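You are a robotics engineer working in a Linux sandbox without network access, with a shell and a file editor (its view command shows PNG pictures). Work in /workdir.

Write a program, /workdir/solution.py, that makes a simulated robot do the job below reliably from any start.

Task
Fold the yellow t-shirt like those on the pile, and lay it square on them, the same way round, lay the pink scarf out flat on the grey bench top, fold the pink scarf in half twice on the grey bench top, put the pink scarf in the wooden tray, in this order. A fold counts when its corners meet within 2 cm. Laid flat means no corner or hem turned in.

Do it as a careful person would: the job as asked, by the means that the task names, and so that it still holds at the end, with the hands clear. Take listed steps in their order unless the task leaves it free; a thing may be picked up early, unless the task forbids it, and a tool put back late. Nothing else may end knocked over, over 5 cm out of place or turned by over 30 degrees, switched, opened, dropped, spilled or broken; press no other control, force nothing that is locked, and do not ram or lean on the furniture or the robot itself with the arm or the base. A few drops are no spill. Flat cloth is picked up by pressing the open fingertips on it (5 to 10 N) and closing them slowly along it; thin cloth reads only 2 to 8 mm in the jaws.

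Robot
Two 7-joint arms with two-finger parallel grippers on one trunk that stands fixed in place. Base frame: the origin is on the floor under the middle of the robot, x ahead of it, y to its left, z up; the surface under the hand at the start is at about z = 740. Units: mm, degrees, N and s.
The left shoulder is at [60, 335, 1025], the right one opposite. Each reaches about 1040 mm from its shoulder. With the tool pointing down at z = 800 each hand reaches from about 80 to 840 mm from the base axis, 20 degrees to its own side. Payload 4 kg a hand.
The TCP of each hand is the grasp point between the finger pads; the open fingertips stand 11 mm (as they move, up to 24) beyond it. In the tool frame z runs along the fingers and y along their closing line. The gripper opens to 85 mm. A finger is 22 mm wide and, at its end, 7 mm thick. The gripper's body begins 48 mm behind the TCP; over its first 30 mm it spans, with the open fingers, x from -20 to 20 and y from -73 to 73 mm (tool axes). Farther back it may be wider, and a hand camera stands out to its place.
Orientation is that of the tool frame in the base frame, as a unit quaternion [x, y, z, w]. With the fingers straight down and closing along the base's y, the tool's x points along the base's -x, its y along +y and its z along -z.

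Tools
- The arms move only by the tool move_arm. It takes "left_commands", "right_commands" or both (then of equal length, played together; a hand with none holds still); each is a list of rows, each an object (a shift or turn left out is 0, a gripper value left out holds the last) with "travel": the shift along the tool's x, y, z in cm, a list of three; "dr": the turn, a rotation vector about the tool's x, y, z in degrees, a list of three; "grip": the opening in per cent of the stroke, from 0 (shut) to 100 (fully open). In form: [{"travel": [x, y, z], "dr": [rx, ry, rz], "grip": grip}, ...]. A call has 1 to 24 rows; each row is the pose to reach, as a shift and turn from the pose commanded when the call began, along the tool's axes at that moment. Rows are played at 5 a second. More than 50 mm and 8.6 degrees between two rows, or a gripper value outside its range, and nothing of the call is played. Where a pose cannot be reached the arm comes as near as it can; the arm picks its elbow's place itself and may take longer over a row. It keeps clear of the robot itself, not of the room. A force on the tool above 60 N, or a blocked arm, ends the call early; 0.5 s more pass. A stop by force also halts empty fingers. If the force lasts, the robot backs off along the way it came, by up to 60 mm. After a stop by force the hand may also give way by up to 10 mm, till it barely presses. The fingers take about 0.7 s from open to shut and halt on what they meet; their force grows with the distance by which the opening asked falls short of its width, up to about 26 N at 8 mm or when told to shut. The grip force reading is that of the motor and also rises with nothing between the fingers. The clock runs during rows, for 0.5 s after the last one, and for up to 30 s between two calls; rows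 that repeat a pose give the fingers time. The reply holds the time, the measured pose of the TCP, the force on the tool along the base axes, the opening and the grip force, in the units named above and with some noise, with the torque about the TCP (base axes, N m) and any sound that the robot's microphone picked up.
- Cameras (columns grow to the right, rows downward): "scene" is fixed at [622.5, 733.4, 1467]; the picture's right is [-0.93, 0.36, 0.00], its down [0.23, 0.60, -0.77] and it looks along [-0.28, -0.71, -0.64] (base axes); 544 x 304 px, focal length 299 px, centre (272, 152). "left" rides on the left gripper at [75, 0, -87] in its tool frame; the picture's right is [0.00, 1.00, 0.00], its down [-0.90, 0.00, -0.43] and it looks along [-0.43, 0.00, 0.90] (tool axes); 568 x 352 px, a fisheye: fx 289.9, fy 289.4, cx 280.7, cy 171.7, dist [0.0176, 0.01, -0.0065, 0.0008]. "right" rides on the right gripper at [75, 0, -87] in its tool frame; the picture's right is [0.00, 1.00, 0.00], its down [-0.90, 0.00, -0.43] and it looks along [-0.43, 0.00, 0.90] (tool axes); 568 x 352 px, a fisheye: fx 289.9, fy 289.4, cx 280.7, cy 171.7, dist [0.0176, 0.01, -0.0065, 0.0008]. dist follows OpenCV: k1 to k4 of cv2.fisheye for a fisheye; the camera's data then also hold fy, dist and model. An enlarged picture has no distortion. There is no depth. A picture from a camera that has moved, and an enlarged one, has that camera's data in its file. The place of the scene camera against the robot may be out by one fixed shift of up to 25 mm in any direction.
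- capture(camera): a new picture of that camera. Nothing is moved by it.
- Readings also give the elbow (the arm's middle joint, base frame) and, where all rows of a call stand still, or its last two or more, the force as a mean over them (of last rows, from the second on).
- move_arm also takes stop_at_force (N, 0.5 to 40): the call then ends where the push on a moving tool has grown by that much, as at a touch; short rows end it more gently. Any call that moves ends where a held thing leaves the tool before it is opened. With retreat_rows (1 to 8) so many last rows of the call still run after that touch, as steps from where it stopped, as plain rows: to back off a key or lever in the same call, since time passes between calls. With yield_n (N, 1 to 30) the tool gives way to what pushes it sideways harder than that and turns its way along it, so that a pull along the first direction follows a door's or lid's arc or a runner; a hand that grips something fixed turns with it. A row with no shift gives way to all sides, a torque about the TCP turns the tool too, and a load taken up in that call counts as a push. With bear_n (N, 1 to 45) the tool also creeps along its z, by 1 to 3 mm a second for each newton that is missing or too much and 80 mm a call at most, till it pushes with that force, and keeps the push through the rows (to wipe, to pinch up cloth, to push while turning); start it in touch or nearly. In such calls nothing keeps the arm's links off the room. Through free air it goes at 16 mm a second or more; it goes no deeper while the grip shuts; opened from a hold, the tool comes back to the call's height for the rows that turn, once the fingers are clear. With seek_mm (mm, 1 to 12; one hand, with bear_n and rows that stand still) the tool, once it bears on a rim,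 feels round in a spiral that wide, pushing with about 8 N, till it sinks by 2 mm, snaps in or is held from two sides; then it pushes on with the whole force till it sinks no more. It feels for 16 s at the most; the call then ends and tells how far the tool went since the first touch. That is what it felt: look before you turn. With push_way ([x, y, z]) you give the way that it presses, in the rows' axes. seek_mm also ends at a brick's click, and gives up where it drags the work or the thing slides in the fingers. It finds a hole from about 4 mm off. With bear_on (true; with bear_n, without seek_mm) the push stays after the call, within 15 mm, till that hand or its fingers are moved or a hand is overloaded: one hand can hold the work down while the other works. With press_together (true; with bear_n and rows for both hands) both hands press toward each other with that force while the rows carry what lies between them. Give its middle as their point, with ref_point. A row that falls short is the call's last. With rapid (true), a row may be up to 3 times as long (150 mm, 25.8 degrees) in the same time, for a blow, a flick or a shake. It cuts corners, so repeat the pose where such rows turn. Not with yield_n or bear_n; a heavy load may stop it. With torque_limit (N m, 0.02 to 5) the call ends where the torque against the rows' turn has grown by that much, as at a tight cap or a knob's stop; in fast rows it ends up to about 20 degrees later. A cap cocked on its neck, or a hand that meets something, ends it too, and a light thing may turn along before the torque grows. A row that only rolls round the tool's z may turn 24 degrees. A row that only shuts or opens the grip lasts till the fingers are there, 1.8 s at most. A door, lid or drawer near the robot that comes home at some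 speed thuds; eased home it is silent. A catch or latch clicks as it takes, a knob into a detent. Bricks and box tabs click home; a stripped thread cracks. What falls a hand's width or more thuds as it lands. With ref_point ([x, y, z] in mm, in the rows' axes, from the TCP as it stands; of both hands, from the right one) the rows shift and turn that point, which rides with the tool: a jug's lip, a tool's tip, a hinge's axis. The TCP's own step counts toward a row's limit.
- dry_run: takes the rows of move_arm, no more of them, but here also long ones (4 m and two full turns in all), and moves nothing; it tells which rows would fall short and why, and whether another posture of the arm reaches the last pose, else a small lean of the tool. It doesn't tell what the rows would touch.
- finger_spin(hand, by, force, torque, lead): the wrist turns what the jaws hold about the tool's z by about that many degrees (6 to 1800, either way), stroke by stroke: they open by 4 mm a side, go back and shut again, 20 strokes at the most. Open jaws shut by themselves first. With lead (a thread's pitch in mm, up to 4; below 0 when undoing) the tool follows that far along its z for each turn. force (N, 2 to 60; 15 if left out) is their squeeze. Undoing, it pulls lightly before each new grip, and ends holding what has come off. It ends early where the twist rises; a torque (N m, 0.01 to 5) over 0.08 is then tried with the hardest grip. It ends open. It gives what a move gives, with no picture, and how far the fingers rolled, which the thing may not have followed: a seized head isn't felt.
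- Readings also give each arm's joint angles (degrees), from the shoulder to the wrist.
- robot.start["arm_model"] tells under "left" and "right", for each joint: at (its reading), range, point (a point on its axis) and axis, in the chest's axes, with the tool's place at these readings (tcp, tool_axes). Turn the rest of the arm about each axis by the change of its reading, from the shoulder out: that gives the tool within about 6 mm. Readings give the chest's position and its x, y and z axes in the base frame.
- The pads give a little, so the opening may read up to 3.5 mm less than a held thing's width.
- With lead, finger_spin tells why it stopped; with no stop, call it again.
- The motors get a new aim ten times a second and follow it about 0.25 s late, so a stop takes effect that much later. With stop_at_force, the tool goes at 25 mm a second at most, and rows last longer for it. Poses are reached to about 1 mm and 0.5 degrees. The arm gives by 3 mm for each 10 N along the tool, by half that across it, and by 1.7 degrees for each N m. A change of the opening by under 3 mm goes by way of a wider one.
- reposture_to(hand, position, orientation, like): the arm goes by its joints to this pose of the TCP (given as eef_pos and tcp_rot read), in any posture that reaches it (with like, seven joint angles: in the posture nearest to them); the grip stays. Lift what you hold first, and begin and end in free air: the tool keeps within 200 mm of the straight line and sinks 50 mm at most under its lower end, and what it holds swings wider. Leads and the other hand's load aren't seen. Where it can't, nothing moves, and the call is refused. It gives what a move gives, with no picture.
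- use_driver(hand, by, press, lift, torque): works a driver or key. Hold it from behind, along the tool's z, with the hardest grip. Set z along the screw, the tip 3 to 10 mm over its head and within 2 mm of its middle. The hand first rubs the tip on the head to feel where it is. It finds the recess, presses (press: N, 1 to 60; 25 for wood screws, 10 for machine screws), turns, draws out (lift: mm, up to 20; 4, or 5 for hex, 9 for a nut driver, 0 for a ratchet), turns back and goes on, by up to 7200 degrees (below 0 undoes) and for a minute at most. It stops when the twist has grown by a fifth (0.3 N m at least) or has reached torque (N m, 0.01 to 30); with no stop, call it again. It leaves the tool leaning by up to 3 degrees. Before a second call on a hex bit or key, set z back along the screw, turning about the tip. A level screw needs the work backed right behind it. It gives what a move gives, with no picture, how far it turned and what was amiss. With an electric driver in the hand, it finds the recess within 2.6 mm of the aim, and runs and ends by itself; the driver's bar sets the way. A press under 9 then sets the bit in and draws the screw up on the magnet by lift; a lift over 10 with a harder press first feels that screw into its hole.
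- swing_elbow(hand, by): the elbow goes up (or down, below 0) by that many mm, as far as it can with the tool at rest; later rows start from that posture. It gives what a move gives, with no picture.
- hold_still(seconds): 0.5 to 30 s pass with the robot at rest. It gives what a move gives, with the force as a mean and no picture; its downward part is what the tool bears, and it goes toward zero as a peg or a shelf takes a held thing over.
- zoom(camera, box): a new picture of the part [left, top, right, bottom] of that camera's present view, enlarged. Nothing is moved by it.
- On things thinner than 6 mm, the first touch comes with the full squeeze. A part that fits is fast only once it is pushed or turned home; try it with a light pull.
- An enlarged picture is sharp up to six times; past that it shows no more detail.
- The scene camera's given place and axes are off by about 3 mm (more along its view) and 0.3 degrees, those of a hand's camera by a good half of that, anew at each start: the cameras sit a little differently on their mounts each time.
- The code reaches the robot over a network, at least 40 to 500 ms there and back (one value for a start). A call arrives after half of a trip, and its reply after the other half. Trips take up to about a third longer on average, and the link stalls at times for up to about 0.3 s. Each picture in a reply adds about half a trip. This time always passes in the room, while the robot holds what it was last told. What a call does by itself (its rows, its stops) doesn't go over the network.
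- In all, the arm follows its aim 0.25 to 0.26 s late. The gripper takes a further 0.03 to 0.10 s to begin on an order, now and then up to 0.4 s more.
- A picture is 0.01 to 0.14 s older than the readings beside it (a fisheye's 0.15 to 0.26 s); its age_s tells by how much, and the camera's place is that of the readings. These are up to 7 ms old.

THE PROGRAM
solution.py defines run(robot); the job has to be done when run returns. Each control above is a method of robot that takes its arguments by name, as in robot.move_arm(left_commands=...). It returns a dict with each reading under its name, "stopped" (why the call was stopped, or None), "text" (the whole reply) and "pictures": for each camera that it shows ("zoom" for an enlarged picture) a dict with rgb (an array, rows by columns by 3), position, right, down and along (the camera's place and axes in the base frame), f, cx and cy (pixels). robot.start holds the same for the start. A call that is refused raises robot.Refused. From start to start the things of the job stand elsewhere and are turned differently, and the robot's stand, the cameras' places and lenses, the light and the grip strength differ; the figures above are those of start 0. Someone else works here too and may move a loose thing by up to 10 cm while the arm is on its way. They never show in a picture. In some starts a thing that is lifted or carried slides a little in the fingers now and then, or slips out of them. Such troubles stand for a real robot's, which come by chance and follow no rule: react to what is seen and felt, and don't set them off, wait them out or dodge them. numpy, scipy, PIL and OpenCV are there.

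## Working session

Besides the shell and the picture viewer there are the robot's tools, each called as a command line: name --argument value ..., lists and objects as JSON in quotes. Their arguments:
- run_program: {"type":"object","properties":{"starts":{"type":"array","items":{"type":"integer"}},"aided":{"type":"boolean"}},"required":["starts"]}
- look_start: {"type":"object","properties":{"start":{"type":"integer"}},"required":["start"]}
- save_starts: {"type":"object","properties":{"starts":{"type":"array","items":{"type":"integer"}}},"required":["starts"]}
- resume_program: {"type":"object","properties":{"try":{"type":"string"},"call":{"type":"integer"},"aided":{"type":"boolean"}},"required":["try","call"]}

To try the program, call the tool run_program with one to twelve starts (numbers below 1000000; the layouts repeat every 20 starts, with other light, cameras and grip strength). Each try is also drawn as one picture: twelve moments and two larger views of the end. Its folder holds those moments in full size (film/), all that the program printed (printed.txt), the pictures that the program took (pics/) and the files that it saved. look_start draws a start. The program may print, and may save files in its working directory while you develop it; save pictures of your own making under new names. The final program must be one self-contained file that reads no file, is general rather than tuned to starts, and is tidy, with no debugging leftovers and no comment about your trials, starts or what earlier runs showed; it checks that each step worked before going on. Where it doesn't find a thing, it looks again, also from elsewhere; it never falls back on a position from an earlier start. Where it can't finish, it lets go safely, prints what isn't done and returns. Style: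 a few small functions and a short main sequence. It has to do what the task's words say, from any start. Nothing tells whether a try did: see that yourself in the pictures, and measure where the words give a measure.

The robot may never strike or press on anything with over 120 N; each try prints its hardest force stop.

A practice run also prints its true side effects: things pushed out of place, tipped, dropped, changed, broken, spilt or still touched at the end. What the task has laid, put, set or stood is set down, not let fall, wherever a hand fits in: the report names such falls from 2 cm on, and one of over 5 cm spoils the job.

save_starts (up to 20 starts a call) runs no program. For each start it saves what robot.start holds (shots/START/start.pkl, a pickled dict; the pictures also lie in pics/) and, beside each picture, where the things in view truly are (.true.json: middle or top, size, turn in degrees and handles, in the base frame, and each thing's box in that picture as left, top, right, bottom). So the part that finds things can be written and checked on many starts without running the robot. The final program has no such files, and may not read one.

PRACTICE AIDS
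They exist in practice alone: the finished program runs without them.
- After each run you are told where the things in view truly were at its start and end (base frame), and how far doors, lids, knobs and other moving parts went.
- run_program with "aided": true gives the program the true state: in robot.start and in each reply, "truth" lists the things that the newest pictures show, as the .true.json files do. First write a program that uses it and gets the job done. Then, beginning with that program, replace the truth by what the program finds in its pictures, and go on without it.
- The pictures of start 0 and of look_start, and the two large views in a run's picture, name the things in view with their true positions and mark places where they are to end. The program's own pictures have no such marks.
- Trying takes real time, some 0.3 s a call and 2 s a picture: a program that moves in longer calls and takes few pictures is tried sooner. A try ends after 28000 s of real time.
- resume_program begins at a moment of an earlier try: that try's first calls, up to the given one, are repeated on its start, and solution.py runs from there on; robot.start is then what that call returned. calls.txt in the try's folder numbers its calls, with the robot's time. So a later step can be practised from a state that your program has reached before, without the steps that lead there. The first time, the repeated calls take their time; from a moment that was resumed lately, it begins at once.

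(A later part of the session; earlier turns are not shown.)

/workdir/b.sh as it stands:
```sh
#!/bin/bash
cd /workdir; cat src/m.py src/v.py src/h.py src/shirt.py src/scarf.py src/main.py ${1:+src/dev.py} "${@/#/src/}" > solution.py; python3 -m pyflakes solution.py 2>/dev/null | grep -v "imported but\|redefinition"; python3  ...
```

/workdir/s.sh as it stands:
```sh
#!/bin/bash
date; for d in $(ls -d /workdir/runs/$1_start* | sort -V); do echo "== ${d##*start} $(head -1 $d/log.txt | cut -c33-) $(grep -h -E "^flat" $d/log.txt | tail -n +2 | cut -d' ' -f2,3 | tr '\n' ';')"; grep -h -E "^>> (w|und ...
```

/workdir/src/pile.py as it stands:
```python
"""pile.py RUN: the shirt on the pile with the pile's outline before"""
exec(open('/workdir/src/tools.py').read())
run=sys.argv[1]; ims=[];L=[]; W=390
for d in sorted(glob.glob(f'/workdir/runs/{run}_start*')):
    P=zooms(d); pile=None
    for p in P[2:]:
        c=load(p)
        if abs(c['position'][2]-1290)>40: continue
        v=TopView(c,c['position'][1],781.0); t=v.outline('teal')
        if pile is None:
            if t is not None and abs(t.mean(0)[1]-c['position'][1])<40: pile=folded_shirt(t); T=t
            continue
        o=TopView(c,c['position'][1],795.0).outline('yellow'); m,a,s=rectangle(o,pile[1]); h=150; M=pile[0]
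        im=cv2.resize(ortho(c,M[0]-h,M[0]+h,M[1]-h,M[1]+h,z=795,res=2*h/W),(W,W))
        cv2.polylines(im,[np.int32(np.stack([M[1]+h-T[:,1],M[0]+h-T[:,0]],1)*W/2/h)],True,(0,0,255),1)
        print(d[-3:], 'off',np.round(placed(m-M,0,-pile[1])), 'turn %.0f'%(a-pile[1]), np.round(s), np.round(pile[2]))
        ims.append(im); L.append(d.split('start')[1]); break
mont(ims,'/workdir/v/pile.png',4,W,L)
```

```bash
cd /workdir && ./s.sh 061 "arch|again|fold1"; python3 src/w6.py 061 | cut -c1-150
```

```text
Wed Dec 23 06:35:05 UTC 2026
== 260  {'dip': 1, 'force': False} 0.79 [11,5,53,5];0.94 [5,4,3,9];
r3.0 l3.5 r3.0 
>> fold2 [176,173] [[-6,2],[-1,2],[5,0],[2,-4]] z [1,3,4,7] max 11
>> square [172,172] [[-4,1],[-1,1],[2,1],[2,-2]] z [1,2,3,6] max 6
>> tray [176,173] [[-1,3],[0,1],[3,0],[-1,-4]] z [7,9,10,14] max 7
off [4,-6] -10
== 261  {'dip': 1.4, 'force': True} 0.84 [6,4,50,6];0.95 [5,3,14,2];0.95 [8,1,9,5];
r3.0 l52.4 undo r2.8 l11.8 undo r4.4 l3.5 r4.4 
>> fold2 [172,176] [[-14,6],[4,6],[5,-8],[4,-5]] z [1,1,11,12] max 23
>> square [170,172] [[-8,2],[3,6],[3,-6],[2,-2]] z [1,1,11,13] max 15
>> tray [173,175] [[-3,5],[3,5],[1,-7],[0,-2]] z [7,8,17,19] max 12
off [-1,-2] -8
== 262  {'dip': 1, 'force': False} 0.71 [7,9,55,6];0.98 [1,1,3,1];
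r3.1 l3.4 r3.1 
>> fold2 [173,174] [[-10,4],[-1,0],[6,-6],[5,0]] z [1,2,2,6] max 18
>> square [172,171] [[-5,1],[0,0],[3,-1],[2,-1]] z [1,1,2,14] max 8
>> tray [176,173] [[-3,3],[-1,1],[2,-2],[1,-1]] z [7,7,9,17] max 7
off [6,-3] -7
== 263  {'dip': 1.4, 'force': False} 0.75 [5,4,48,3];0.95 [2,1,2,2];
r3.6 l3.6 r3.6 
>> fold2 [173,171] [[-12,2],[0,0],[5,-2],[6,-2]] z [1,3,3,6] max 18
>> square [171,170] [[-6,0],[0,0],[2,0],[4,0]] z [1,3,4,7] max 10
>> tray [174,171] [[-3,1],[0,0],[2,-1],[1,1]] z [7,10,10,13] max 5
off [2,-4] -7
== 264  {'dip': 1, 'force': True} 0.68 [9,10,53,7];0.96 [5,2,4,3];
r3.5 l52.4 undo r2.3 l52.7 undo r2.6 l3.0 r2.6 
>> fold2 [173,170] [[-10,2],[4,0],[4,-1],[2,-1]] z [1,2,3,6] max 13
>> square [172,170] [[-5,0],[1,0],[2,0],[1,0]] z [1,2,3,4] max 7
>> tray [174,172] [[-2,1],[0,0],[2,-1],[0,0]] z [7,8,9,11] max 4
off [-1,-3] -7
== 265  {'dip': 1.4, 'force': False} 0.80 [7,6,51,5];0.96 [8,1,4,1];
r2.1 l52.0 undo r3.5 l3.2 r3.5 
>> fold2 [173,171] [[-16,3],[2,1],[8,-1],[6,-2]] z [1,1,3,4] max 24
>> square [171,170] [[-11,-1],[3,1],[5,2],[3,-1]] z [1,2,3,14] max 16
>> tray [174,172] [[-6,4],[2,-1],[4,-1],[0,-2]] z [7,9,10,19] max 10
off [1,-9] -10
== 266  {'dip': 1, 'force': False} 0.73 [10,7,49,5];0.95 [9,1,7,3];
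r4.8 l3.9 r4.8 
>> fold2 [174,172] [[-12,2],[2,2],[6,0],[4,-2]] z [1,3,4,10] max 17
>> square [173,172] [[-6,-2],[0,1],[2,1],[3,-1]] z [1,2,3,15] max 9
>> tray [174,172] [[-2,1],[1,1],[2,0],[-1,-2]] z [7,11,12,22] max 5
off [1,-7] -9
== 267  {'dip': 1.4, 'force': True} 0.79 [9,8,55,7];0.96 [9,2,3,4];
r2.4 l52.0 undo r2.2 l52.0 undo r1.9 l51.7 undo r9.0 l52.2 undo r3.2 l2.9 r3.2 
>> fold2 [176,167] [[-23,5],[6,0],[11,0],[7,-6]] z [1,1,2,6] max 34
>> square [172,169] [[-21,4],[6,-2],[8,1],[6,-4]] z [1,2,3,6] max 29
>> tray [182,172] [[-9,12],[6,-5],[7,-4],[-4,-2]] z [7,27,33,19] max 22
off [13,-11] -18
== 268  {'dip': 1, 'force': False} 0.96 [7,3,2,4];
l4.1 l3.7 r3.6 
>> fold2 [175,172] [[-12,-4],[2,3],[6,3],[4,-1]] z [2,1,2,3] max 20
>> square [176,172] [[-11,1],[3,1],[5,0],[3,-2]] z [1,2,3,8] max 16
>> tray [175,172] [[-4,-2],[1,3],[2,1],[1,-2]] z [8,8,10,13] max 7
off [2,8] 8
   ! 78 left : row 3 (row 3: joint 1 at its end (1 is at the shoulder); short by 7.0 mm and 0.0 degrees)
   ! 79 left : row 1
== 269  {'dip': 1.4, 'force': False} 0.81 [6,5,51,3];0.97 [5,3,5,2];
r3.8 l3.9 r3.8 
>> fold2 [174,171] [[-12,2],[2,-1],[6,-1],[4,0]] z [1,1,3,6] max 17
>> square [172,171] [[-9,-1],[2,-1],[4,0],[4,1]] z [1,1,3,6] max 13
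>> tray [176,172] [[-4,2],[0,-2],[2,-1],[2,0]] z [7,8,9,12] max 6
off [2,-3] -10
== 270  {'dip': 1, 'force': True} 0.68 [10,10,54,7];0.96 [7,1,3,3];
r2.7 l52.2 undo r3.1 l3.1 r3.1 
>> fold2 [172,174] [[-12,4],[2,1],[6,-4],[3,-1]] z [1,2,3,7] max 19
>> square [171,171] [[-6,1],[1,1],[4,-1],[0,-1]] z [1,2,3,15] max 10
>> tray [173,173] [[-2,4],[0,0],[4,-3],[-2,-1]] z [7,9,10,19] max 8
off [1,-4] -8
== 271  {'dip': 1.4, 'force': False} 0.81 [6,5,51,5];0.95 [7,4,2,8];
r3.0 l3.9 r3.0 
>> fold2 [173,173] [[-10,4],[1,4],[7,-2],[3,-6]] z [1,4,5,10] max 17
>> square [175,172] [[-5,0],[-1,3],[3,-1],[2,-2]] z [1,6,6,8] max 8
>> tray [175,174] [[-2,3],[0,2],[2,-1],[0,-4]] z [7,10,11,14] max 7
off [1,-7] -11
061_260 3012 eTop   2.0 eBot   1.1 | C   1.7   0.7 | short   55   55 | pair   -1   -3 was   -1   -3 => 11 [-6 -2  4  4]
061_264 3012 eTop   1.6 eBot   2.5 | C  -0.2   0.6 | short   39   36 | pair   -3   -1 was   -1    0 => 13 [-8  3  4  2]
061_266 3012 eTop   1.9 eBot   4.1 | C  -0.3   2.2 | short   51   50 | pair   -5   -0 was   -4    1 => 17 [-10   0   4   4]
061_269 3012 eTop  -0.6 eBot   2.6 | C  -0.6   2.3 | short   54   51 | pair   -4    2 was   -3    3 => 17 [-10   2   5   3]
061_271 3012 eTop  -0.2 eBot  -0.5 | C   0.5   0.8 | short   54   54 | pair   -4   -4 was   -4   -3 => 17 [-10  -2   6   6]
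061_262 3012 eTop  -1.7 eBot   0.9 | C  -1.1   2.2 | short   52   52 | pair   -2    4 was   -2    4 => 18 [-10  -1   8   4]
061_263 3012 eTop  -0.1 eBot   3.2 | C  -1.6   1.6 | short   54   51 | pair   -5    2 was   -3    3 => 18 [-10   0   5   6]
061_270 3012 eTop   0.1 eBot   3.0 | C  -1.6   0.8 | short   59   58 | pair   -4    2 was   -3    2 => 19 [-11   1   7   3]
061_268 3210 eTop  -0.5 eBot   0.0 | C  -0.3   0.9 | short   63   62 | pair   -1    0 was   -1    2 => 20 [-11   4   6   2]
061_261 3012 eTop  -0.2 eBot   1.3 | C  -1.9   0.5 | short   46   44 | pair   -5   -2 was   -5   -0 => 23 [-14  -1   9   6]
061_265 3012 eTop  -2.8 eBot   1.0 | C  -5.0  -1.0 | short   53   48 | pair   -7    1 was   -5    3 => 24 [-13   1   6   6]
061_267 3012 eTop -11.2 eBot   0.9 | C  -3.1   8.1 | short   55   55 | pair  -13   11 was  -13   10 => 34 [-20   4   8   9]
```

```bash
cd /workdir
python3 src/pile.py 051; ls runs/051_start220
```

```text
220 off [-1.  0.] turn 2 [231. 207.] [217. 177.]
221 off [-1. -1.] turn 2 [231. 213.] [217. 177.]
223 off [-2. -4.] turn -1 [223. 199.] [216. 176.]
224 off [-4. -5.] turn 2 [228. 195.] [217. 177.]
225 off [-3.  3.] turn 5 [224. 189.] [219. 178.]
226 off [-4.  6.] turn -2 [224. 194.] [216. 176.]
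228 off [-1. -3.] turn 1 [230. 195.] [216. 176.]
229 off [-4.  1.] turn -1 [227. 209.] [217. 177.]
230 off [-2. -2.] turn -1 [229. 198.] [216. 177.]
231 off [ 3. -3.] turn 1 [232. 188.] [217. 178.]
235 off [ 2. -1.] turn 4 [233. 203.] [216. 176.]
239 off [ 3. -2.] turn 0 [228. 199.] [217. 176.]
calls.txt
film
film.png
pics
printed.txt
solution.py
```

View /workdir/v/pile.png

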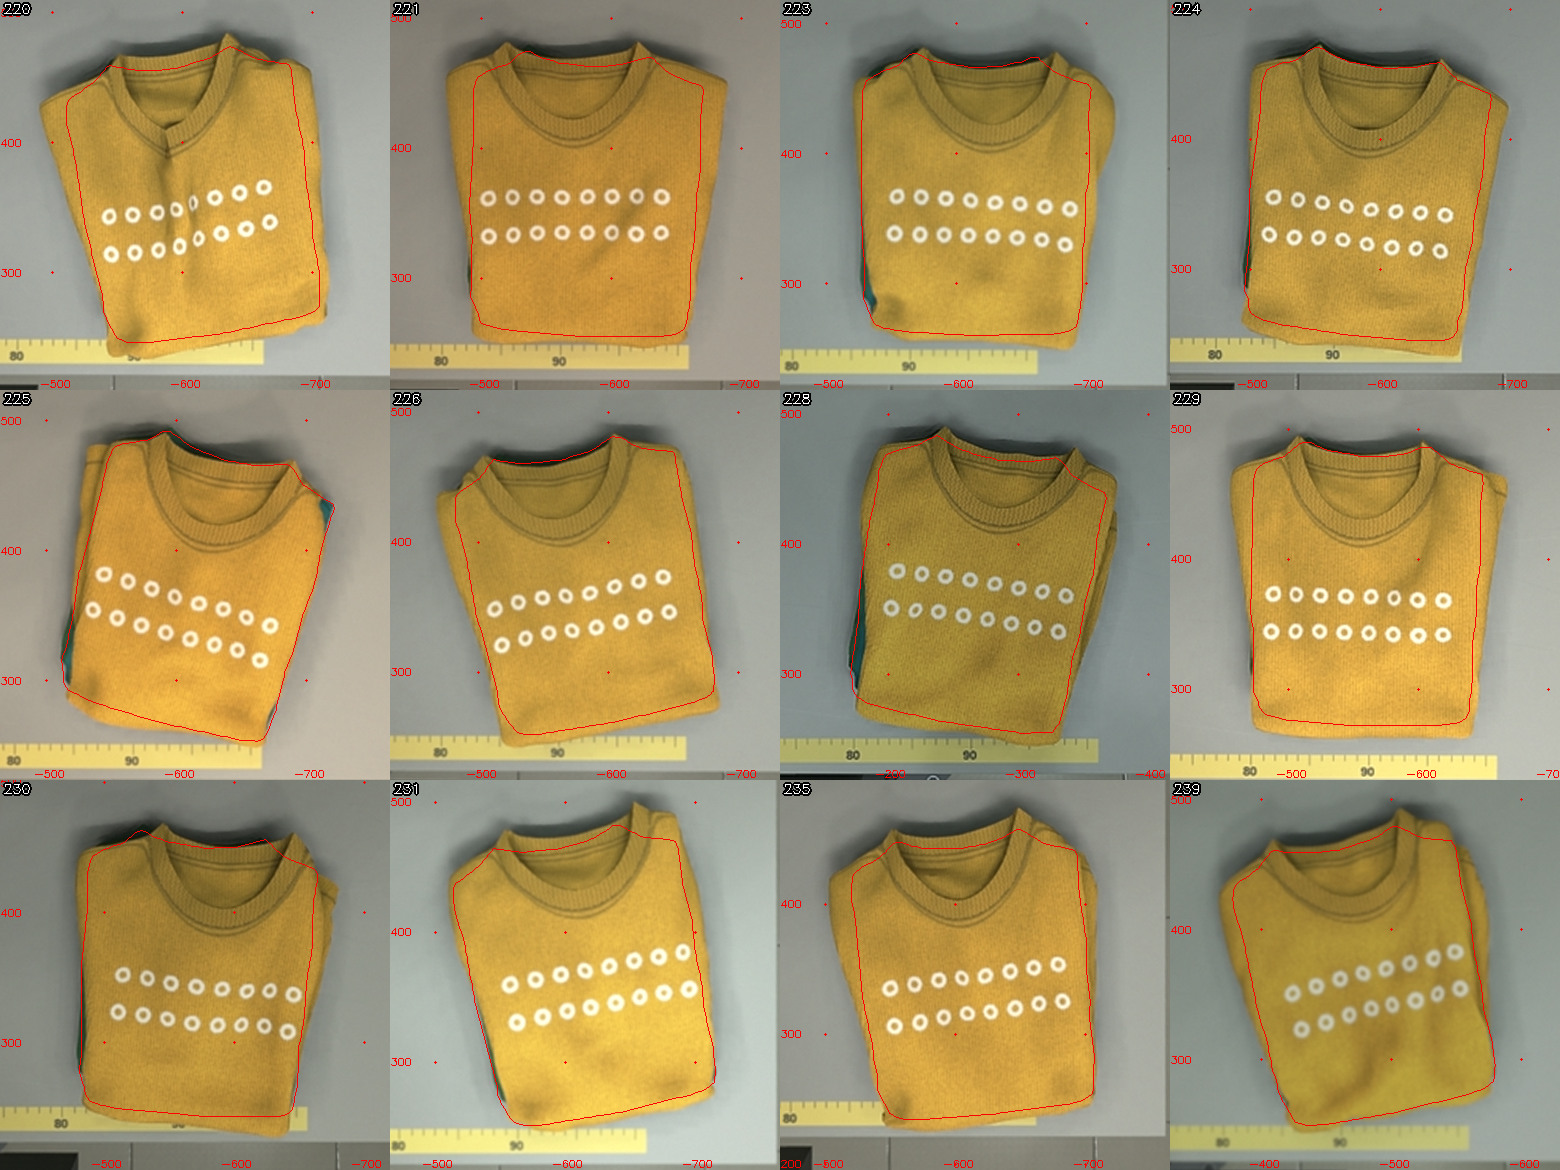

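```bash
cd /workdir && ./b.sh && wc solution.py && python3 -m pyflakes solution.py; grep -n "print\|open(" solution.py; awk 'length>150' solution.py | wc -l; cp solution.py old/solution_062.py
```

```text
  876  5664 43280 solution.py
226:        """The area of white print inside an outline."""
506:    """Lays the shirt flat, print up and neck away from the robot; gives the middle of its hem and its bearing."""
874:        print(f"Not done: {'; '.join(to_do)} ({trouble}).")
5
python3.13: No module named pyflakes
```

run_program --starts '[272,273,274,275,276,277,278,279,280,281,282,288]'

```text
start 272: the program ran to its end; ended at 360 s after 150 calls; force stops 0; side effects: none; picture: runs/062_start272/film.png
truly, at the start (base frame, mm): yellow t-shirt middle [621.0, -576.0, 774.0], its own corners (two of the hem, then the upper outer ends) [[559.0, -574.0, 742.0], [615.0, -575.0, 741.0], [656.0, -672.0, 741.0], [567.0, -494.0, 741.0]], the middle of its top edge [706.0, -592.0, 745.0], 20% lying open; pink scarf middle [643.0, 284.0, 757.0], its own corners [[676.0, 250.0, 741.0], [706.0, 363.0, 741.0], [545.0, 371.0, 741.0], [535.0, 169.0, 741.0]], 37% lying open; grey bench top top [598.0, -160.0, 740.0], turned 90.0 degrees; wooden tray top [363.0, 240.0, 746.0], turned -90.0 degrees; wooden tray middle [363.0, 240.0, 754.0], turned -90.0 degrees; folded teal t-shirt middle [373.0, -515.0, 771.0], turned -80.0 degrees; folded green t-shirt middle [384.0, -503.0, 750.0], turned -83.0 degrees
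truly, at the end (base frame, mm): yellow t-shirt middle [368.0, -519.0, 795.0], its own corners (two of the hem, then the upper outer ends) [[462.0, -455.0, 793.0], [476.0, -533.0, 793.0], [422.0, -514.0, 790.0], [424.0, -564.0, 803.0]], the middle of its top edge [474.0, -503.0, 791.0], 26% lying open; pink scarf middle [362.0, 239.0, 749.0], its own corners [[426.0, 145.0, 747.0], [428.0, 148.0, 749.0], [438.0, 159.0, 747.0], [425.0, 145.0, 747.0]], 26% lying open; grey bench top top [598.0, -160.0, 740.0], turned 90.0 degrees; wooden tray top [363.0, 240.0, 746.0], turned -90.0 degrees; wooden tray middle [363.0, 240.0, 754.0], turned -90.0 degrees

start 273: the program ran to its end; ended at 360 s after 168 calls; force stops 0; side effects: none; picture: runs/062_start273/film.png
truly, at the start (base frame, mm): yellow t-shirt middle [621.0, -576.0, 774.0], its own corners (two of the hem, then the upper outer ends) [[559.0, -574.0, 742.0], [615.0, -575.0, 741.0], [656.0, -672.0, 741.0], [567.0, -494.0, 741.0]], the middle of its top edge [706.0, -592.0, 745.0], 20% lying open; pink scarf middle [643.0, 284.0, 757.0], its own corners [[676.0, 250.0, 741.0], [706.0, 363.0, 741.0], [545.0, 371.0, 741.0], [535.0, 169.0, 741.0]], 37% lying open; grey bench top top [598.0, -160.0, 740.0], turned 90.0 degrees; wooden tray top [363.0, 240.0, 746.0], turned -90.0 degrees; wooden tray middle [363.0, 240.0, 754.0], turned -90.0 degrees
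truly, at the end (base frame, mm): yellow t-shirt middle [338.0, -576.0, 796.0], its own corners (two of the hem, then the upper outer ends) [[438.0, -511.0, 783.0], [432.0, -614.0, 798.0], [386.0, -529.0, 790.0], [404.0, -620.0, 801.0]], the middle of its top edge [447.0, -579.0, 787.0], 26% lying open; pink scarf middle [360.0, 236.0, 749.0], its own corners [[420.0, 141.0, 749.0], [419.0, 139.0, 750.0], [416.0, 141.0, 753.0], [425.0, 146.0, 747.0]], 26% lying open; grey bench top top [598.0, -160.0, 740.0], turned 90.0 degrees; wooden tray top [363.0, 240.0, 746.0], turned -90.0 degrees; wooden tray middle [363.0, 240.0, 754.0], turned -90.0 degrees

start 274: the program ran to its end; ended at 382 s after 150 calls; force stops 0; side effects: none; picture: runs/062_start274/film.png
truly, at the start (base frame, mm): yellow t-shirt middle [622.0, -576.0, 774.0], its own corners (two of the hem, then the upper outer ends) [[559.0, -574.0, 742.0], [615.0, -574.0, 741.0], [656.0, -672.0, 741.0], [568.0, -494.0, 741.0]], the middle of its top edge [706.0, -592.0, 745.0], 20% lying open; pink scarf middle [643.0, 284.0, 757.0], its own corners [[676.0, 250.0, 741.0], [706.0, 364.0, 741.0], [545.0, 371.0, 741.0], [535.0, 169.0, 741.0]], 37% lying open; grey bench top top [598.0, -160.0, 740.0], turned 90.0 degrees; wooden tray top [363.0, 240.0, 746.0], turned -90.0 degrees; wooden tray middle [363.0, 240.0, 754.0], turned -90.0 degrees
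truly, at the end (base frame, mm): yellow t-shirt middle [344.0, -603.0, 795.0], its own corners (two of the hem, then the upper outer ends) [[423.0, -534.0, 787.0], [451.0, -660.0, 791.0], [390.0, -579.0, 787.0], [425.0, -607.0, 796.0]], the middle of its top edge [453.0, -604.0, 785.0], 28% lying open; pink scarf middle [366.0, 236.0, 748.0], its own corners [[433.0, 147.0, 748.0], [434.0, 147.0, 749.0], [437.0, 149.0, 747.0], [433.0, 146.0, 747.0]], 26% lying open; grey bench top top [598.0, -160.0, 740.0], turned 90.0 degrees; wooden tray top [363.0, 240.0, 746.0], turned -90.0 degrees; wooden tray middle [363.0, 240.0, 754.0], turned -90.0 degrees

start 275: the program ran to its end; ended at 364 s after 161 calls; force stops 0; side effects: none; picture: runs/062_start275/film.png
truly, at the start (base frame, mm): yellow t-shirt middle [622.0, -576.0, 774.0], its own corners (two of the hem, then the upper outer ends) [[559.0, -574.0, 742.0], [615.0, -574.0, 741.0], [656.0, -672.0, 741.0], [568.0, -494.0, 741.0]], the middle of its top edge [706.0, -592.0, 745.0], 20% lying open; pink scarf middle [643.0, 284.0, 757.0], its own corners [[676.0, 250.0, 741.0], [706.0, 364.0, 741.0], [545.0, 371.0, 741.0], [535.0, 169.0, 741.0]], 37% lying open; grey bench top top [598.0, -160.0, 740.0], turned 90.0 degrees; wooden tray top [363.0, 240.0, 746.0], turned -90.0 degrees; wooden tray middle [363.0, 240.0, 754.0], turned -90.0 degrees; folded teal t-shirt middle [345.0, -618.0, 771.0], turned -84.0 degrees
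truly, at the end (base frame, mm): yellow t-shirt middle [339.0, -617.0, 795.0], its own corners (two of the hem, then the upper outer ends) [[429.0, -537.0, 791.0], [439.0, -657.0, 790.0], [385.0, -617.0, 787.0], [426.0, -618.0, 787.0]], the middle of its top edge [453.0, -630.0, 788.0], 28% lying open; pink scarf middle [362.0, 240.0, 749.0], its own corners [[425.0, 150.0, 748.0], [425.0, 147.0, 749.0], [424.0, 149.0, 755.0], [428.0, 153.0, 747.0]], 26% lying open; grey bench top top [598.0, -160.0, 740.0], turned 90.0 degrees; wooden tray top [363.0, 240.0, 746.0], turned -90.0 degrees; wooden tray middle [363.0, 240.0, 754.0], turned -90.0 degrees

start 276: the program ran to its end; ended at 376 s after 164 calls; force stops 0; side effects: none; picture: runs/062_start276/film.png
truly, at the start (base frame, mm): yellow t-shirt middle [622.0, -476.0, 774.0], its own corners (two of the hem, then the upper outer ends) [[559.0, -474.0, 742.0], [615.0, -474.0, 741.0], [656.0, -572.0, 741.0], [567.0, -394.0, 741.0]], the middle of its top edge [706.0, -492.0, 745.0], 20% lying open; pink scarf middle [643.0, 384.0, 757.0], its own corners [[676.0, 350.0, 741.0], [706.0, 464.0, 741.0], [545.0, 471.0, 741.0], [535.0, 269.0, 741.0]], 37% lying open; grey bench top top [598.0, -60.0, 740.0], turned 90.0 degrees; wooden tray top [361.0, 345.0, 746.0], turned -87.0 degrees; wooden tray middle [361.0, 345.0, 754.0], turned -87.0 degrees; folded teal t-shirt middle [371.0, -436.0, 771.0], turned -101.0 degrees
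truly, at the end (base frame, mm): yellow t-shirt middle [364.0, -432.0, 796.0], its own corners (two of the hem, then the upper outer ends) [[455.0, -422.0, 792.0], [436.0, -525.0, 796.0], [409.0, -369.0, 799.0], [400.0, -451.0, 794.0]], the middle of its top edge [472.0, -457.0, 783.0], 27% lying open; pink scarf middle [357.0, 340.0, 749.0], its own corners [[424.0, 252.0, 750.0], [424.0, 250.0, 751.0], [423.0, 252.0, 754.0], [428.0, 255.0, 747.0]], 26% lying open; grey bench top top [598.0, -60.0, 740.0], turned 90.0 degrees; wooden tray top [361.0, 345.0, 746.0], turned -87.0 degrees; wooden tray middle [361.0, 345.0, 754.0], turned -87.0 degrees; folded teal t-shirt middle [371.0, -436.0, 771.0], turned -101.0 degrees

start 277: the program ran to its end; ended at 335 s after 149 calls; force stops 0; side effects: none; picture: runs/062_start277/film.png
truly, at the start (base frame, mm): yellow t-shirt middle [622.0, -576.0, 774.0], its own corners (two of the hem, then the upper outer ends) [[559.0, -574.0, 742.0], [615.0, -574.0, 741.0], [656.0, -672.0, 741.0], [568.0, -494.0, 741.0]], the middle of its top edge [706.0, -592.0, 745.0], 20% lying open; pink scarf middle [643.0, 284.0, 757.0], its own corners [[676.0, 250.0, 741.0], [706.0, 364.0, 741.0], [545.0, 371.0, 741.0], [535.0, 169.0, 741.0]], 37% lying open; grey bench top top [598.0, -160.0, 740.0], turned 90.0 degrees; wooden tray top [363.0, 240.0, 746.0], turned -90.0 degrees; wooden tray middle [363.0, 240.0, 754.0], turned -90.0 degrees; folded teal t-shirt middle [369.0, -533.0, 771.0], turned -101.0 degrees; folded green t-shirt middle [379.0, -535.0, 750.0], turned -103.0 degrees
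truly, at the end (base frame, mm): yellow t-shirt middle [369.0, -529.0, 794.0], its own corners (two of the hem, then the upper outer ends) [[472.0, -486.0, 791.0], [454.0, -568.0, 790.0], [419.0, -493.0, 790.0], [461.0, -535.0, 787.0]], the middle of its top edge [469.0, -574.0, 786.0], 28% lying open; pink scarf middle [365.0, 242.0, 748.0], its own corners [[435.0, 153.0, 748.0], [435.0, 155.0, 749.0], [437.0, 158.0, 747.0], [432.0, 155.0, 747.0]], 26% lying open; grey bench top top [598.0, -160.0, 740.0], turned 90.0 degrees; wooden tray top [363.0, 240.0, 746.0], turned -90.0 degrees; wooden tray middle [363.0, 240.0, 754.0], turned -90.0 degrees

start 278: the program ran to its end; ended at 387 s after 184 calls; force stops 0; side effects: none; picture: runs/062_start278/film.png
truly, at the start (base frame, mm): yellow t-shirt middle [622.0, -576.0, 774.0], its own corners (two of the hem, then the upper outer ends) [[559.0, -574.0, 742.0], [615.0, -574.0, 741.0], [656.0, -672.0, 741.0], [568.0, -494.0, 741.0]], the middle of its top edge [706.0, -592.0, 745.0], 20% lying open; pink scarf middle [643.0, 284.0, 757.0], its own corners [[676.0, 250.0, 741.0], [706.0, 364.0, 741.0], [545.0, 371.0, 741.0], [535.0, 169.0, 741.0]], 37% lying open; grey bench top top [598.0, -160.0, 740.0], turned 90.0 degrees; wooden tray top [363.0, 240.0, 746.0], turned -90.0 degrees; wooden tray middle [363.0, 240.0, 754.0], turned -90.0 degrees
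truly, at the end (base frame, mm): yellow t-shirt middle [373.0, -614.0, 795.0], its own corners (two of the hem, then the upper outer ends) [[473.0, -563.0, 790.0], [477.0, -655.0, 792.0], [423.0, -562.0, 794.0], [432.0, -655.0, 807.0]], the middle of its top edge [479.0, -609.0, 789.0], 25% lying open; pink scarf middle [357.0, 239.0, 749.0], its own corners [[413.0, 142.0, 749.0], [413.0, 142.0, 751.0], [413.0, 142.0, 753.0], [414.0, 148.0, 747.0]], 26% lying open; grey bench top top [598.0, -160.0, 740.0], turned 90.0 degrees; wooden tray top [363.0, 240.0, 746.0], turned -90.0 degrees; wooden tray middle [363.0, 240.0, 754.0], turned -90.0 degrees

start 279: the program ran to its end; ended at 426 s after 168 calls; force stops 0; side effects: none; picture: runs/062_start279/film.png
truly, at the start (base frame, mm): yellow t-shirt middle [621.0, -476.0, 774.0], its own corners (two of the hem, then the upper outer ends) [[559.0, -474.0, 742.0], [615.0, -475.0, 741.0], [656.0, -572.0, 741.0], [567.0, -394.0, 741.0]], the middle of its top edge [706.0, -492.0, 745.0], 20% lying open; pink scarf middle [643.0, 384.0, 757.0], its own corners [[676.0, 350.0, 741.0], [706.0, 463.0, 741.0], [545.0, 471.0, 741.0], [535.0, 269.0, 741.0]], 37% lying open; grey bench top top [598.0, -60.0, 740.0], turned 90.0 degrees; wooden tray top [363.0, 339.0, 746.0], turned -92.0 degrees; wooden tray middle [363.0, 339.0, 754.0], turned -92.0 degrees
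truly, at the end (base frame, mm): yellow t-shirt middle [362.0, -481.0, 796.0], its own corners (two of the hem, then the upper outer ends) [[443.0, -422.0, 792.0], [461.0, -556.0, 794.0], [392.0, -418.0, 806.0], [435.0, -463.0, 792.0]], the middle of its top edge [470.0, -472.0, 783.0], 29% lying open; pink scarf middle [363.0, 338.0, 749.0], its own corners [[422.0, 244.0, 749.0], [421.0, 241.0, 750.0], [419.0, 244.0, 755.0], [426.0, 248.0, 748.0]], 26% lying open; grey bench top top [598.0, -60.0, 740.0], turned 90.0 degrees; wooden tray top [363.0, 339.0, 746.0], turned -92.0 degrees; wooden tray middle [363.0, 339.0, 754.0], turned -92.0 degrees

start 280: the program ran to its end; ended at 378 s after 167 calls; force stops 0; side effects: none; picture: runs/062_start280/film.png
truly, at the start (base frame, mm): yellow t-shirt middle [622.0, -576.0, 774.0], its own corners (two of the hem, then the upper outer ends) [[559.0, -574.0, 742.0], [615.0, -574.0, 741.0], [656.0, -672.0, 741.0], [568.0, -494.0, 741.0]], the middle of its top edge [706.0, -592.0, 745.0], 20% lying open; pink scarf middle [643.0, 284.0, 757.0], its own corners [[676.0, 250.0, 741.0], [706.0, 364.0, 741.0], [545.0, 371.0, 741.0], [535.0, 169.0, 741.0]], 37% lying open; grey bench top top [598.0, -160.0, 740.0], turned 90.0 degrees; wooden tray top [363.0, 240.0, 746.0], turned -90.0 degrees; wooden tray middle [363.0, 240.0, 754.0], turned -90.0 degrees
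truly, at the end (base frame, mm): yellow t-shirt middle [355.0, -623.0, 797.0], its own corners (two of the hem, then the upper outer ends) [[426.0, -583.0, 805.0], [459.0, -637.0, 789.0], [391.0, -595.0, 789.0], [404.0, -682.0, 804.0]], the middle of its top edge [459.0, -611.0, 786.0], 25% lying open; pink scarf middle [360.0, 235.0, 749.0], its own corners [[426.0, 146.0, 748.0], [427.0, 144.0, 749.0], [425.0, 146.0, 751.0], [428.0, 148.0, 747.0]], 26% lying open; grey bench top top [598.0, -160.0, 740.0], turned 90.0 degrees; wooden tray top [363.0, 240.0, 746.0], turned -90.0 degrees; wooden tray middle [363.0, 240.0, 754.0], turned -90.0 degrees

start 281: the program ran to its end; ended at 402 s after 165 calls; force stops 0; side effects: none; picture: runs/062_start281/film.png
truly, at the start (base frame, mm): yellow t-shirt middle [622.0, -576.0, 774.0], its own corners (two of the hem, then the upper outer ends) [[559.0, -574.0, 742.0], [615.0, -574.0, 741.0], [656.0, -672.0, 741.0], [568.0, -494.0, 741.0]], the middle of its top edge [706.0, -592.0, 745.0], 20% lying open; pink scarf middle [643.0, 284.0, 757.0], its own corners [[676.0, 250.0, 741.0], [706.0, 364.0, 741.0], [545.0, 371.0, 741.0], [535.0, 169.0, 741.0]], 37% lying open; grey bench top top [598.0, -160.0, 740.0], turned 90.0 degrees; wooden tray top [363.0, 240.0, 746.0], turned -90.0 degrees; wooden tray middle [363.0, 240.0, 754.0], turned -90.0 degrees; folded teal t-shirt middle [363.0, -580.0, 771.0], turned -93.0 degrees; folded green t-shirt middle [373.0, -580.0, 750.0], turned -95.0 degrees
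truly, at the end (base frame, mm): yellow t-shirt middle [362.0, -576.0, 796.0], its own corners (two of the hem, then the upper outer ends) [[442.0, -538.0, 794.0], [445.0, -616.0, 787.0], [410.0, -530.0, 798.0], [441.0, -605.0, 796.0]], the middle of its top edge [470.0, -600.0, 783.0], 27% lying open; pink scarf middle [361.0, 246.0, 749.0], its own corners [[422.0, 151.0, 748.0], [422.0, 151.0, 749.0], [421.0, 152.0, 755.0], [426.0, 156.0, 747.0]], 26% lying open; grey bench top top [598.0, -160.0, 740.0], turned 90.0 degrees; wooden tray top [363.0, 240.0, 746.0], turned -90.0 degrees; wooden tray middle [363.0, 240.0, 754.0], turned -90.0 degrees

start 282: the program ran to its end; ended at 339 s after 155 calls; force stops 0; side effects: none; picture: runs/062_start282/film.png
truly, at the start (base frame, mm): yellow t-shirt middle [615.0, -684.0, 774.0], its own corners (two of the hem, then the upper outer ends) [[677.0, -685.0, 742.0], [622.0, -685.0, 741.0], [580.0, -587.0, 741.0], [669.0, -765.0, 741.0]], the middle of its top edge [530.0, -668.0, 745.0], 20% lying open; pink scarf middle [643.0, 184.0, 757.0], its own corners [[676.0, 150.0, 741.0], [706.0, 264.0, 741.0], [545.0, 271.0, 741.0], [535.0, 69.0, 741.0]], 37% lying open; grey bench top top [598.0, -260.0, 740.0], turned 90.0 degrees; wooden tray top [364.0, 122.0, 746.0], turned -90.0 degrees; wooden tray middle [364.0, 122.0, 754.0], turned -90.0 degrees; folded teal t-shirt middle [362.0, -697.0, 771.0], turned -87.0 degrees
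truly, at the end (base frame, mm): yellow t-shirt middle [359.0, -691.0, 798.0], its own corners (two of the hem, then the upper outer ends) [[429.0, -626.0, 797.0], [452.0, -715.0, 796.0], [404.0, -625.0, 792.0], [404.0, -735.0, 799.0]], the middle of its top edge [469.0, -696.0, 786.0], 25% lying open; pink scarf middle [360.0, 120.0, 749.0], its own corners [[421.0, 27.0, 748.0], [421.0, 24.0, 749.0], [422.0, 27.0, 757.0], [425.0, 31.0, 747.0]], 26% lying open; grey bench top top [598.0, -260.0, 740.0], turned 90.0 degrees; wooden tray top [364.0, 122.0, 746.0], turned -90.0 degrees; wooden tray middle [364.0, 122.0, 754.0], turned -90.0 degrees

start 288: the program ran to its end; ended at 322 s after 144 calls; force stops 0; side effects: none; picture: runs/062_start288/film.png
truly, at the start (base frame, mm): yellow t-shirt middle [615.0, -284.0, 774.0], its own corners (two of the hem, then the upper outer ends) [[677.0, -286.0, 742.0], [621.0, -285.0, 741.0], [580.0, -188.0, 741.0], [669.0, -366.0, 741.0]], the middle of its top edge [530.0, -268.0, 745.0], 20% lying open; pink scarf middle [643.0, 584.0, 757.0], its own corners [[676.0, 550.0, 741.0], [706.0, 663.0, 741.0], [545.0, 671.0, 741.0], [535.0, 469.0, 741.0]], 37% lying open; grey bench top top [598.0, 140.0, 740.0], turned 90.0 degrees; wooden tray top [361.0, 516.0, 746.0], turned -89.0 degrees; wooden tray middle [361.0, 516.0, 754.0], turned -89.0 degrees; folded teal t-shirt middle [367.0, -264.0, 771.0], turned -101.0 degrees; folded green t-shirt middle [377.0, -267.0, 750.0], turned -103.0 degrees
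truly, at the end (base frame, mm): yellow t-shirt middle [363.0, -260.0, 794.0], its own corners (two of the hem, then the upper outer ends) [[471.0, -238.0, 793.0], [452.0, -340.0, 786.0], [406.0, -205.0, 803.0], [412.0, -304.0, 797.0]], the middle of its top edge [468.0, -288.0, 787.0], 26% lying open; pink scarf middle [369.0, 511.0, 748.0], its own corners [[307.0, 416.0, 754.0], [308.0, 415.0, 750.0], [312.0, 421.0, 748.0], [303.0, 421.0, 747.0]], 26% lying open; grey bench top top [598.0, 140.0, 740.0], turned 90.0 degrees; wooden tray top [361.0, 516.0, 746.0], turned -89.0 degrees; wooden tray middle [361.0, 516.0, 754.0], turned -89.0 degrees; folded teal t-shirt middle [367.0, -264.0, 771.0], turned -101.0 degrees; folded green t-shirt middle [377.0, -267.0, 750.0], turned -103.0 degrees
```

```bash
cd /workdir; cat runs/062_start*/printed.txt; python3 src/pile.py 062; cat src/seq.py; ls runs/062_start272/pics
```

```text
272 off [ 0. -1.] turn -0 [224. 188.] [217. 178.]
273 off [  0. -10.] turn -0 [225. 194.] [217. 177.]
274 off [-3.  4.] turn 0 [229. 208.] [217. 178.]
275 off [-2.  7.] turn -2 [232. 202.] [216. 177.]
276 off [-0. -5.] turn -1 [228. 192.] [217. 178.]
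277 off [1. 9.] turn -3 [228. 216.] [217. 177.]
278 off [-3. -4.] turn -1 [225. 185.] [217. 177.]
279 off [ 1. -2.] turn -1 [227. 219.] [218. 177.]
280 off [ -3. -10.] turn 1 [222. 181.] [217. 178.]
281 off [2. 7.] turn 4 [237. 194.] [218. 178.]
282 off [ 2. 12.] turn 6 [230. 183.] [217. 176.]
288 off [1. 3.] turn -3 [225. 195.] [216. 176.]
"""seq.py RUN starts colour cols [from]: every hand-camera picture whose middle shows that colour"""
exec(open('/workdir/src/tools.py').read())
run,starts,colour,cols=sys.argv[1:5]; ims=[];L=[]; W=1560//int(cols)
for d in dirs(run,starts):
    I=[];T=[]
    for p in zooms(d):
        c=load(p); o=TopView(c,c['position'][1]).outline(colour)
        if o is None or abs(o.mean(0)[1]-c['position'][1])>110: continue
        m=(o.max(0)+o.min(0))/2; h=np.ptp(o,axis=0).max()/2+15
        I.append(cv2.resize(ortho(c,m[0]-h,m[0]+h,m[1]-h,m[1]+h,z=744,res=2*h/W,grid=False),(W,W))); T.append(d.split('start')[1]+':'+os.path.basename(p)[:3]+' '+str(np.int32(np.sort(rectangle(o)[2]))))
    k=int(sys.argv[5]) if len(sys.argv)>5 else 0
    ims+=I[k:]; L+=T[k:]
mont(ims,'/workdir/v/m.png',int(cols),W,L)
000_left.json
000_left.png
000_right.json
000_right.png
000_scene.json
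000_scene.png
006_zoom.json
006_zoom.png
009_zoom.json
009_zoom.png
026_zoom.json
026_zoom.png
041_zoom.json
041_zoom.png
055_zoom.json
055_zoom.png
070_zoom.json
070_zoom.png
085_zoom.json
085_zoom.png
087_zoom.json
087_zoom.png
102_zoom.json
102_zoom.png
104_zoom.json
104_zoom.png
112_zoom.json
112_zoom.png
129_zoom.json
129_zoom.png
142_zoom.json
142_zoom.png
156_zoom.json
156_zoom.png
163_zoom.json
163_zoom.png
165_zoom.json
165_zoom.png
168_zoom.json
168_zoom.png
174_zoom.json
174_zoom.png
176_zoom.json
176_zoom.png
185_zoom.json
185_zoom.png
```

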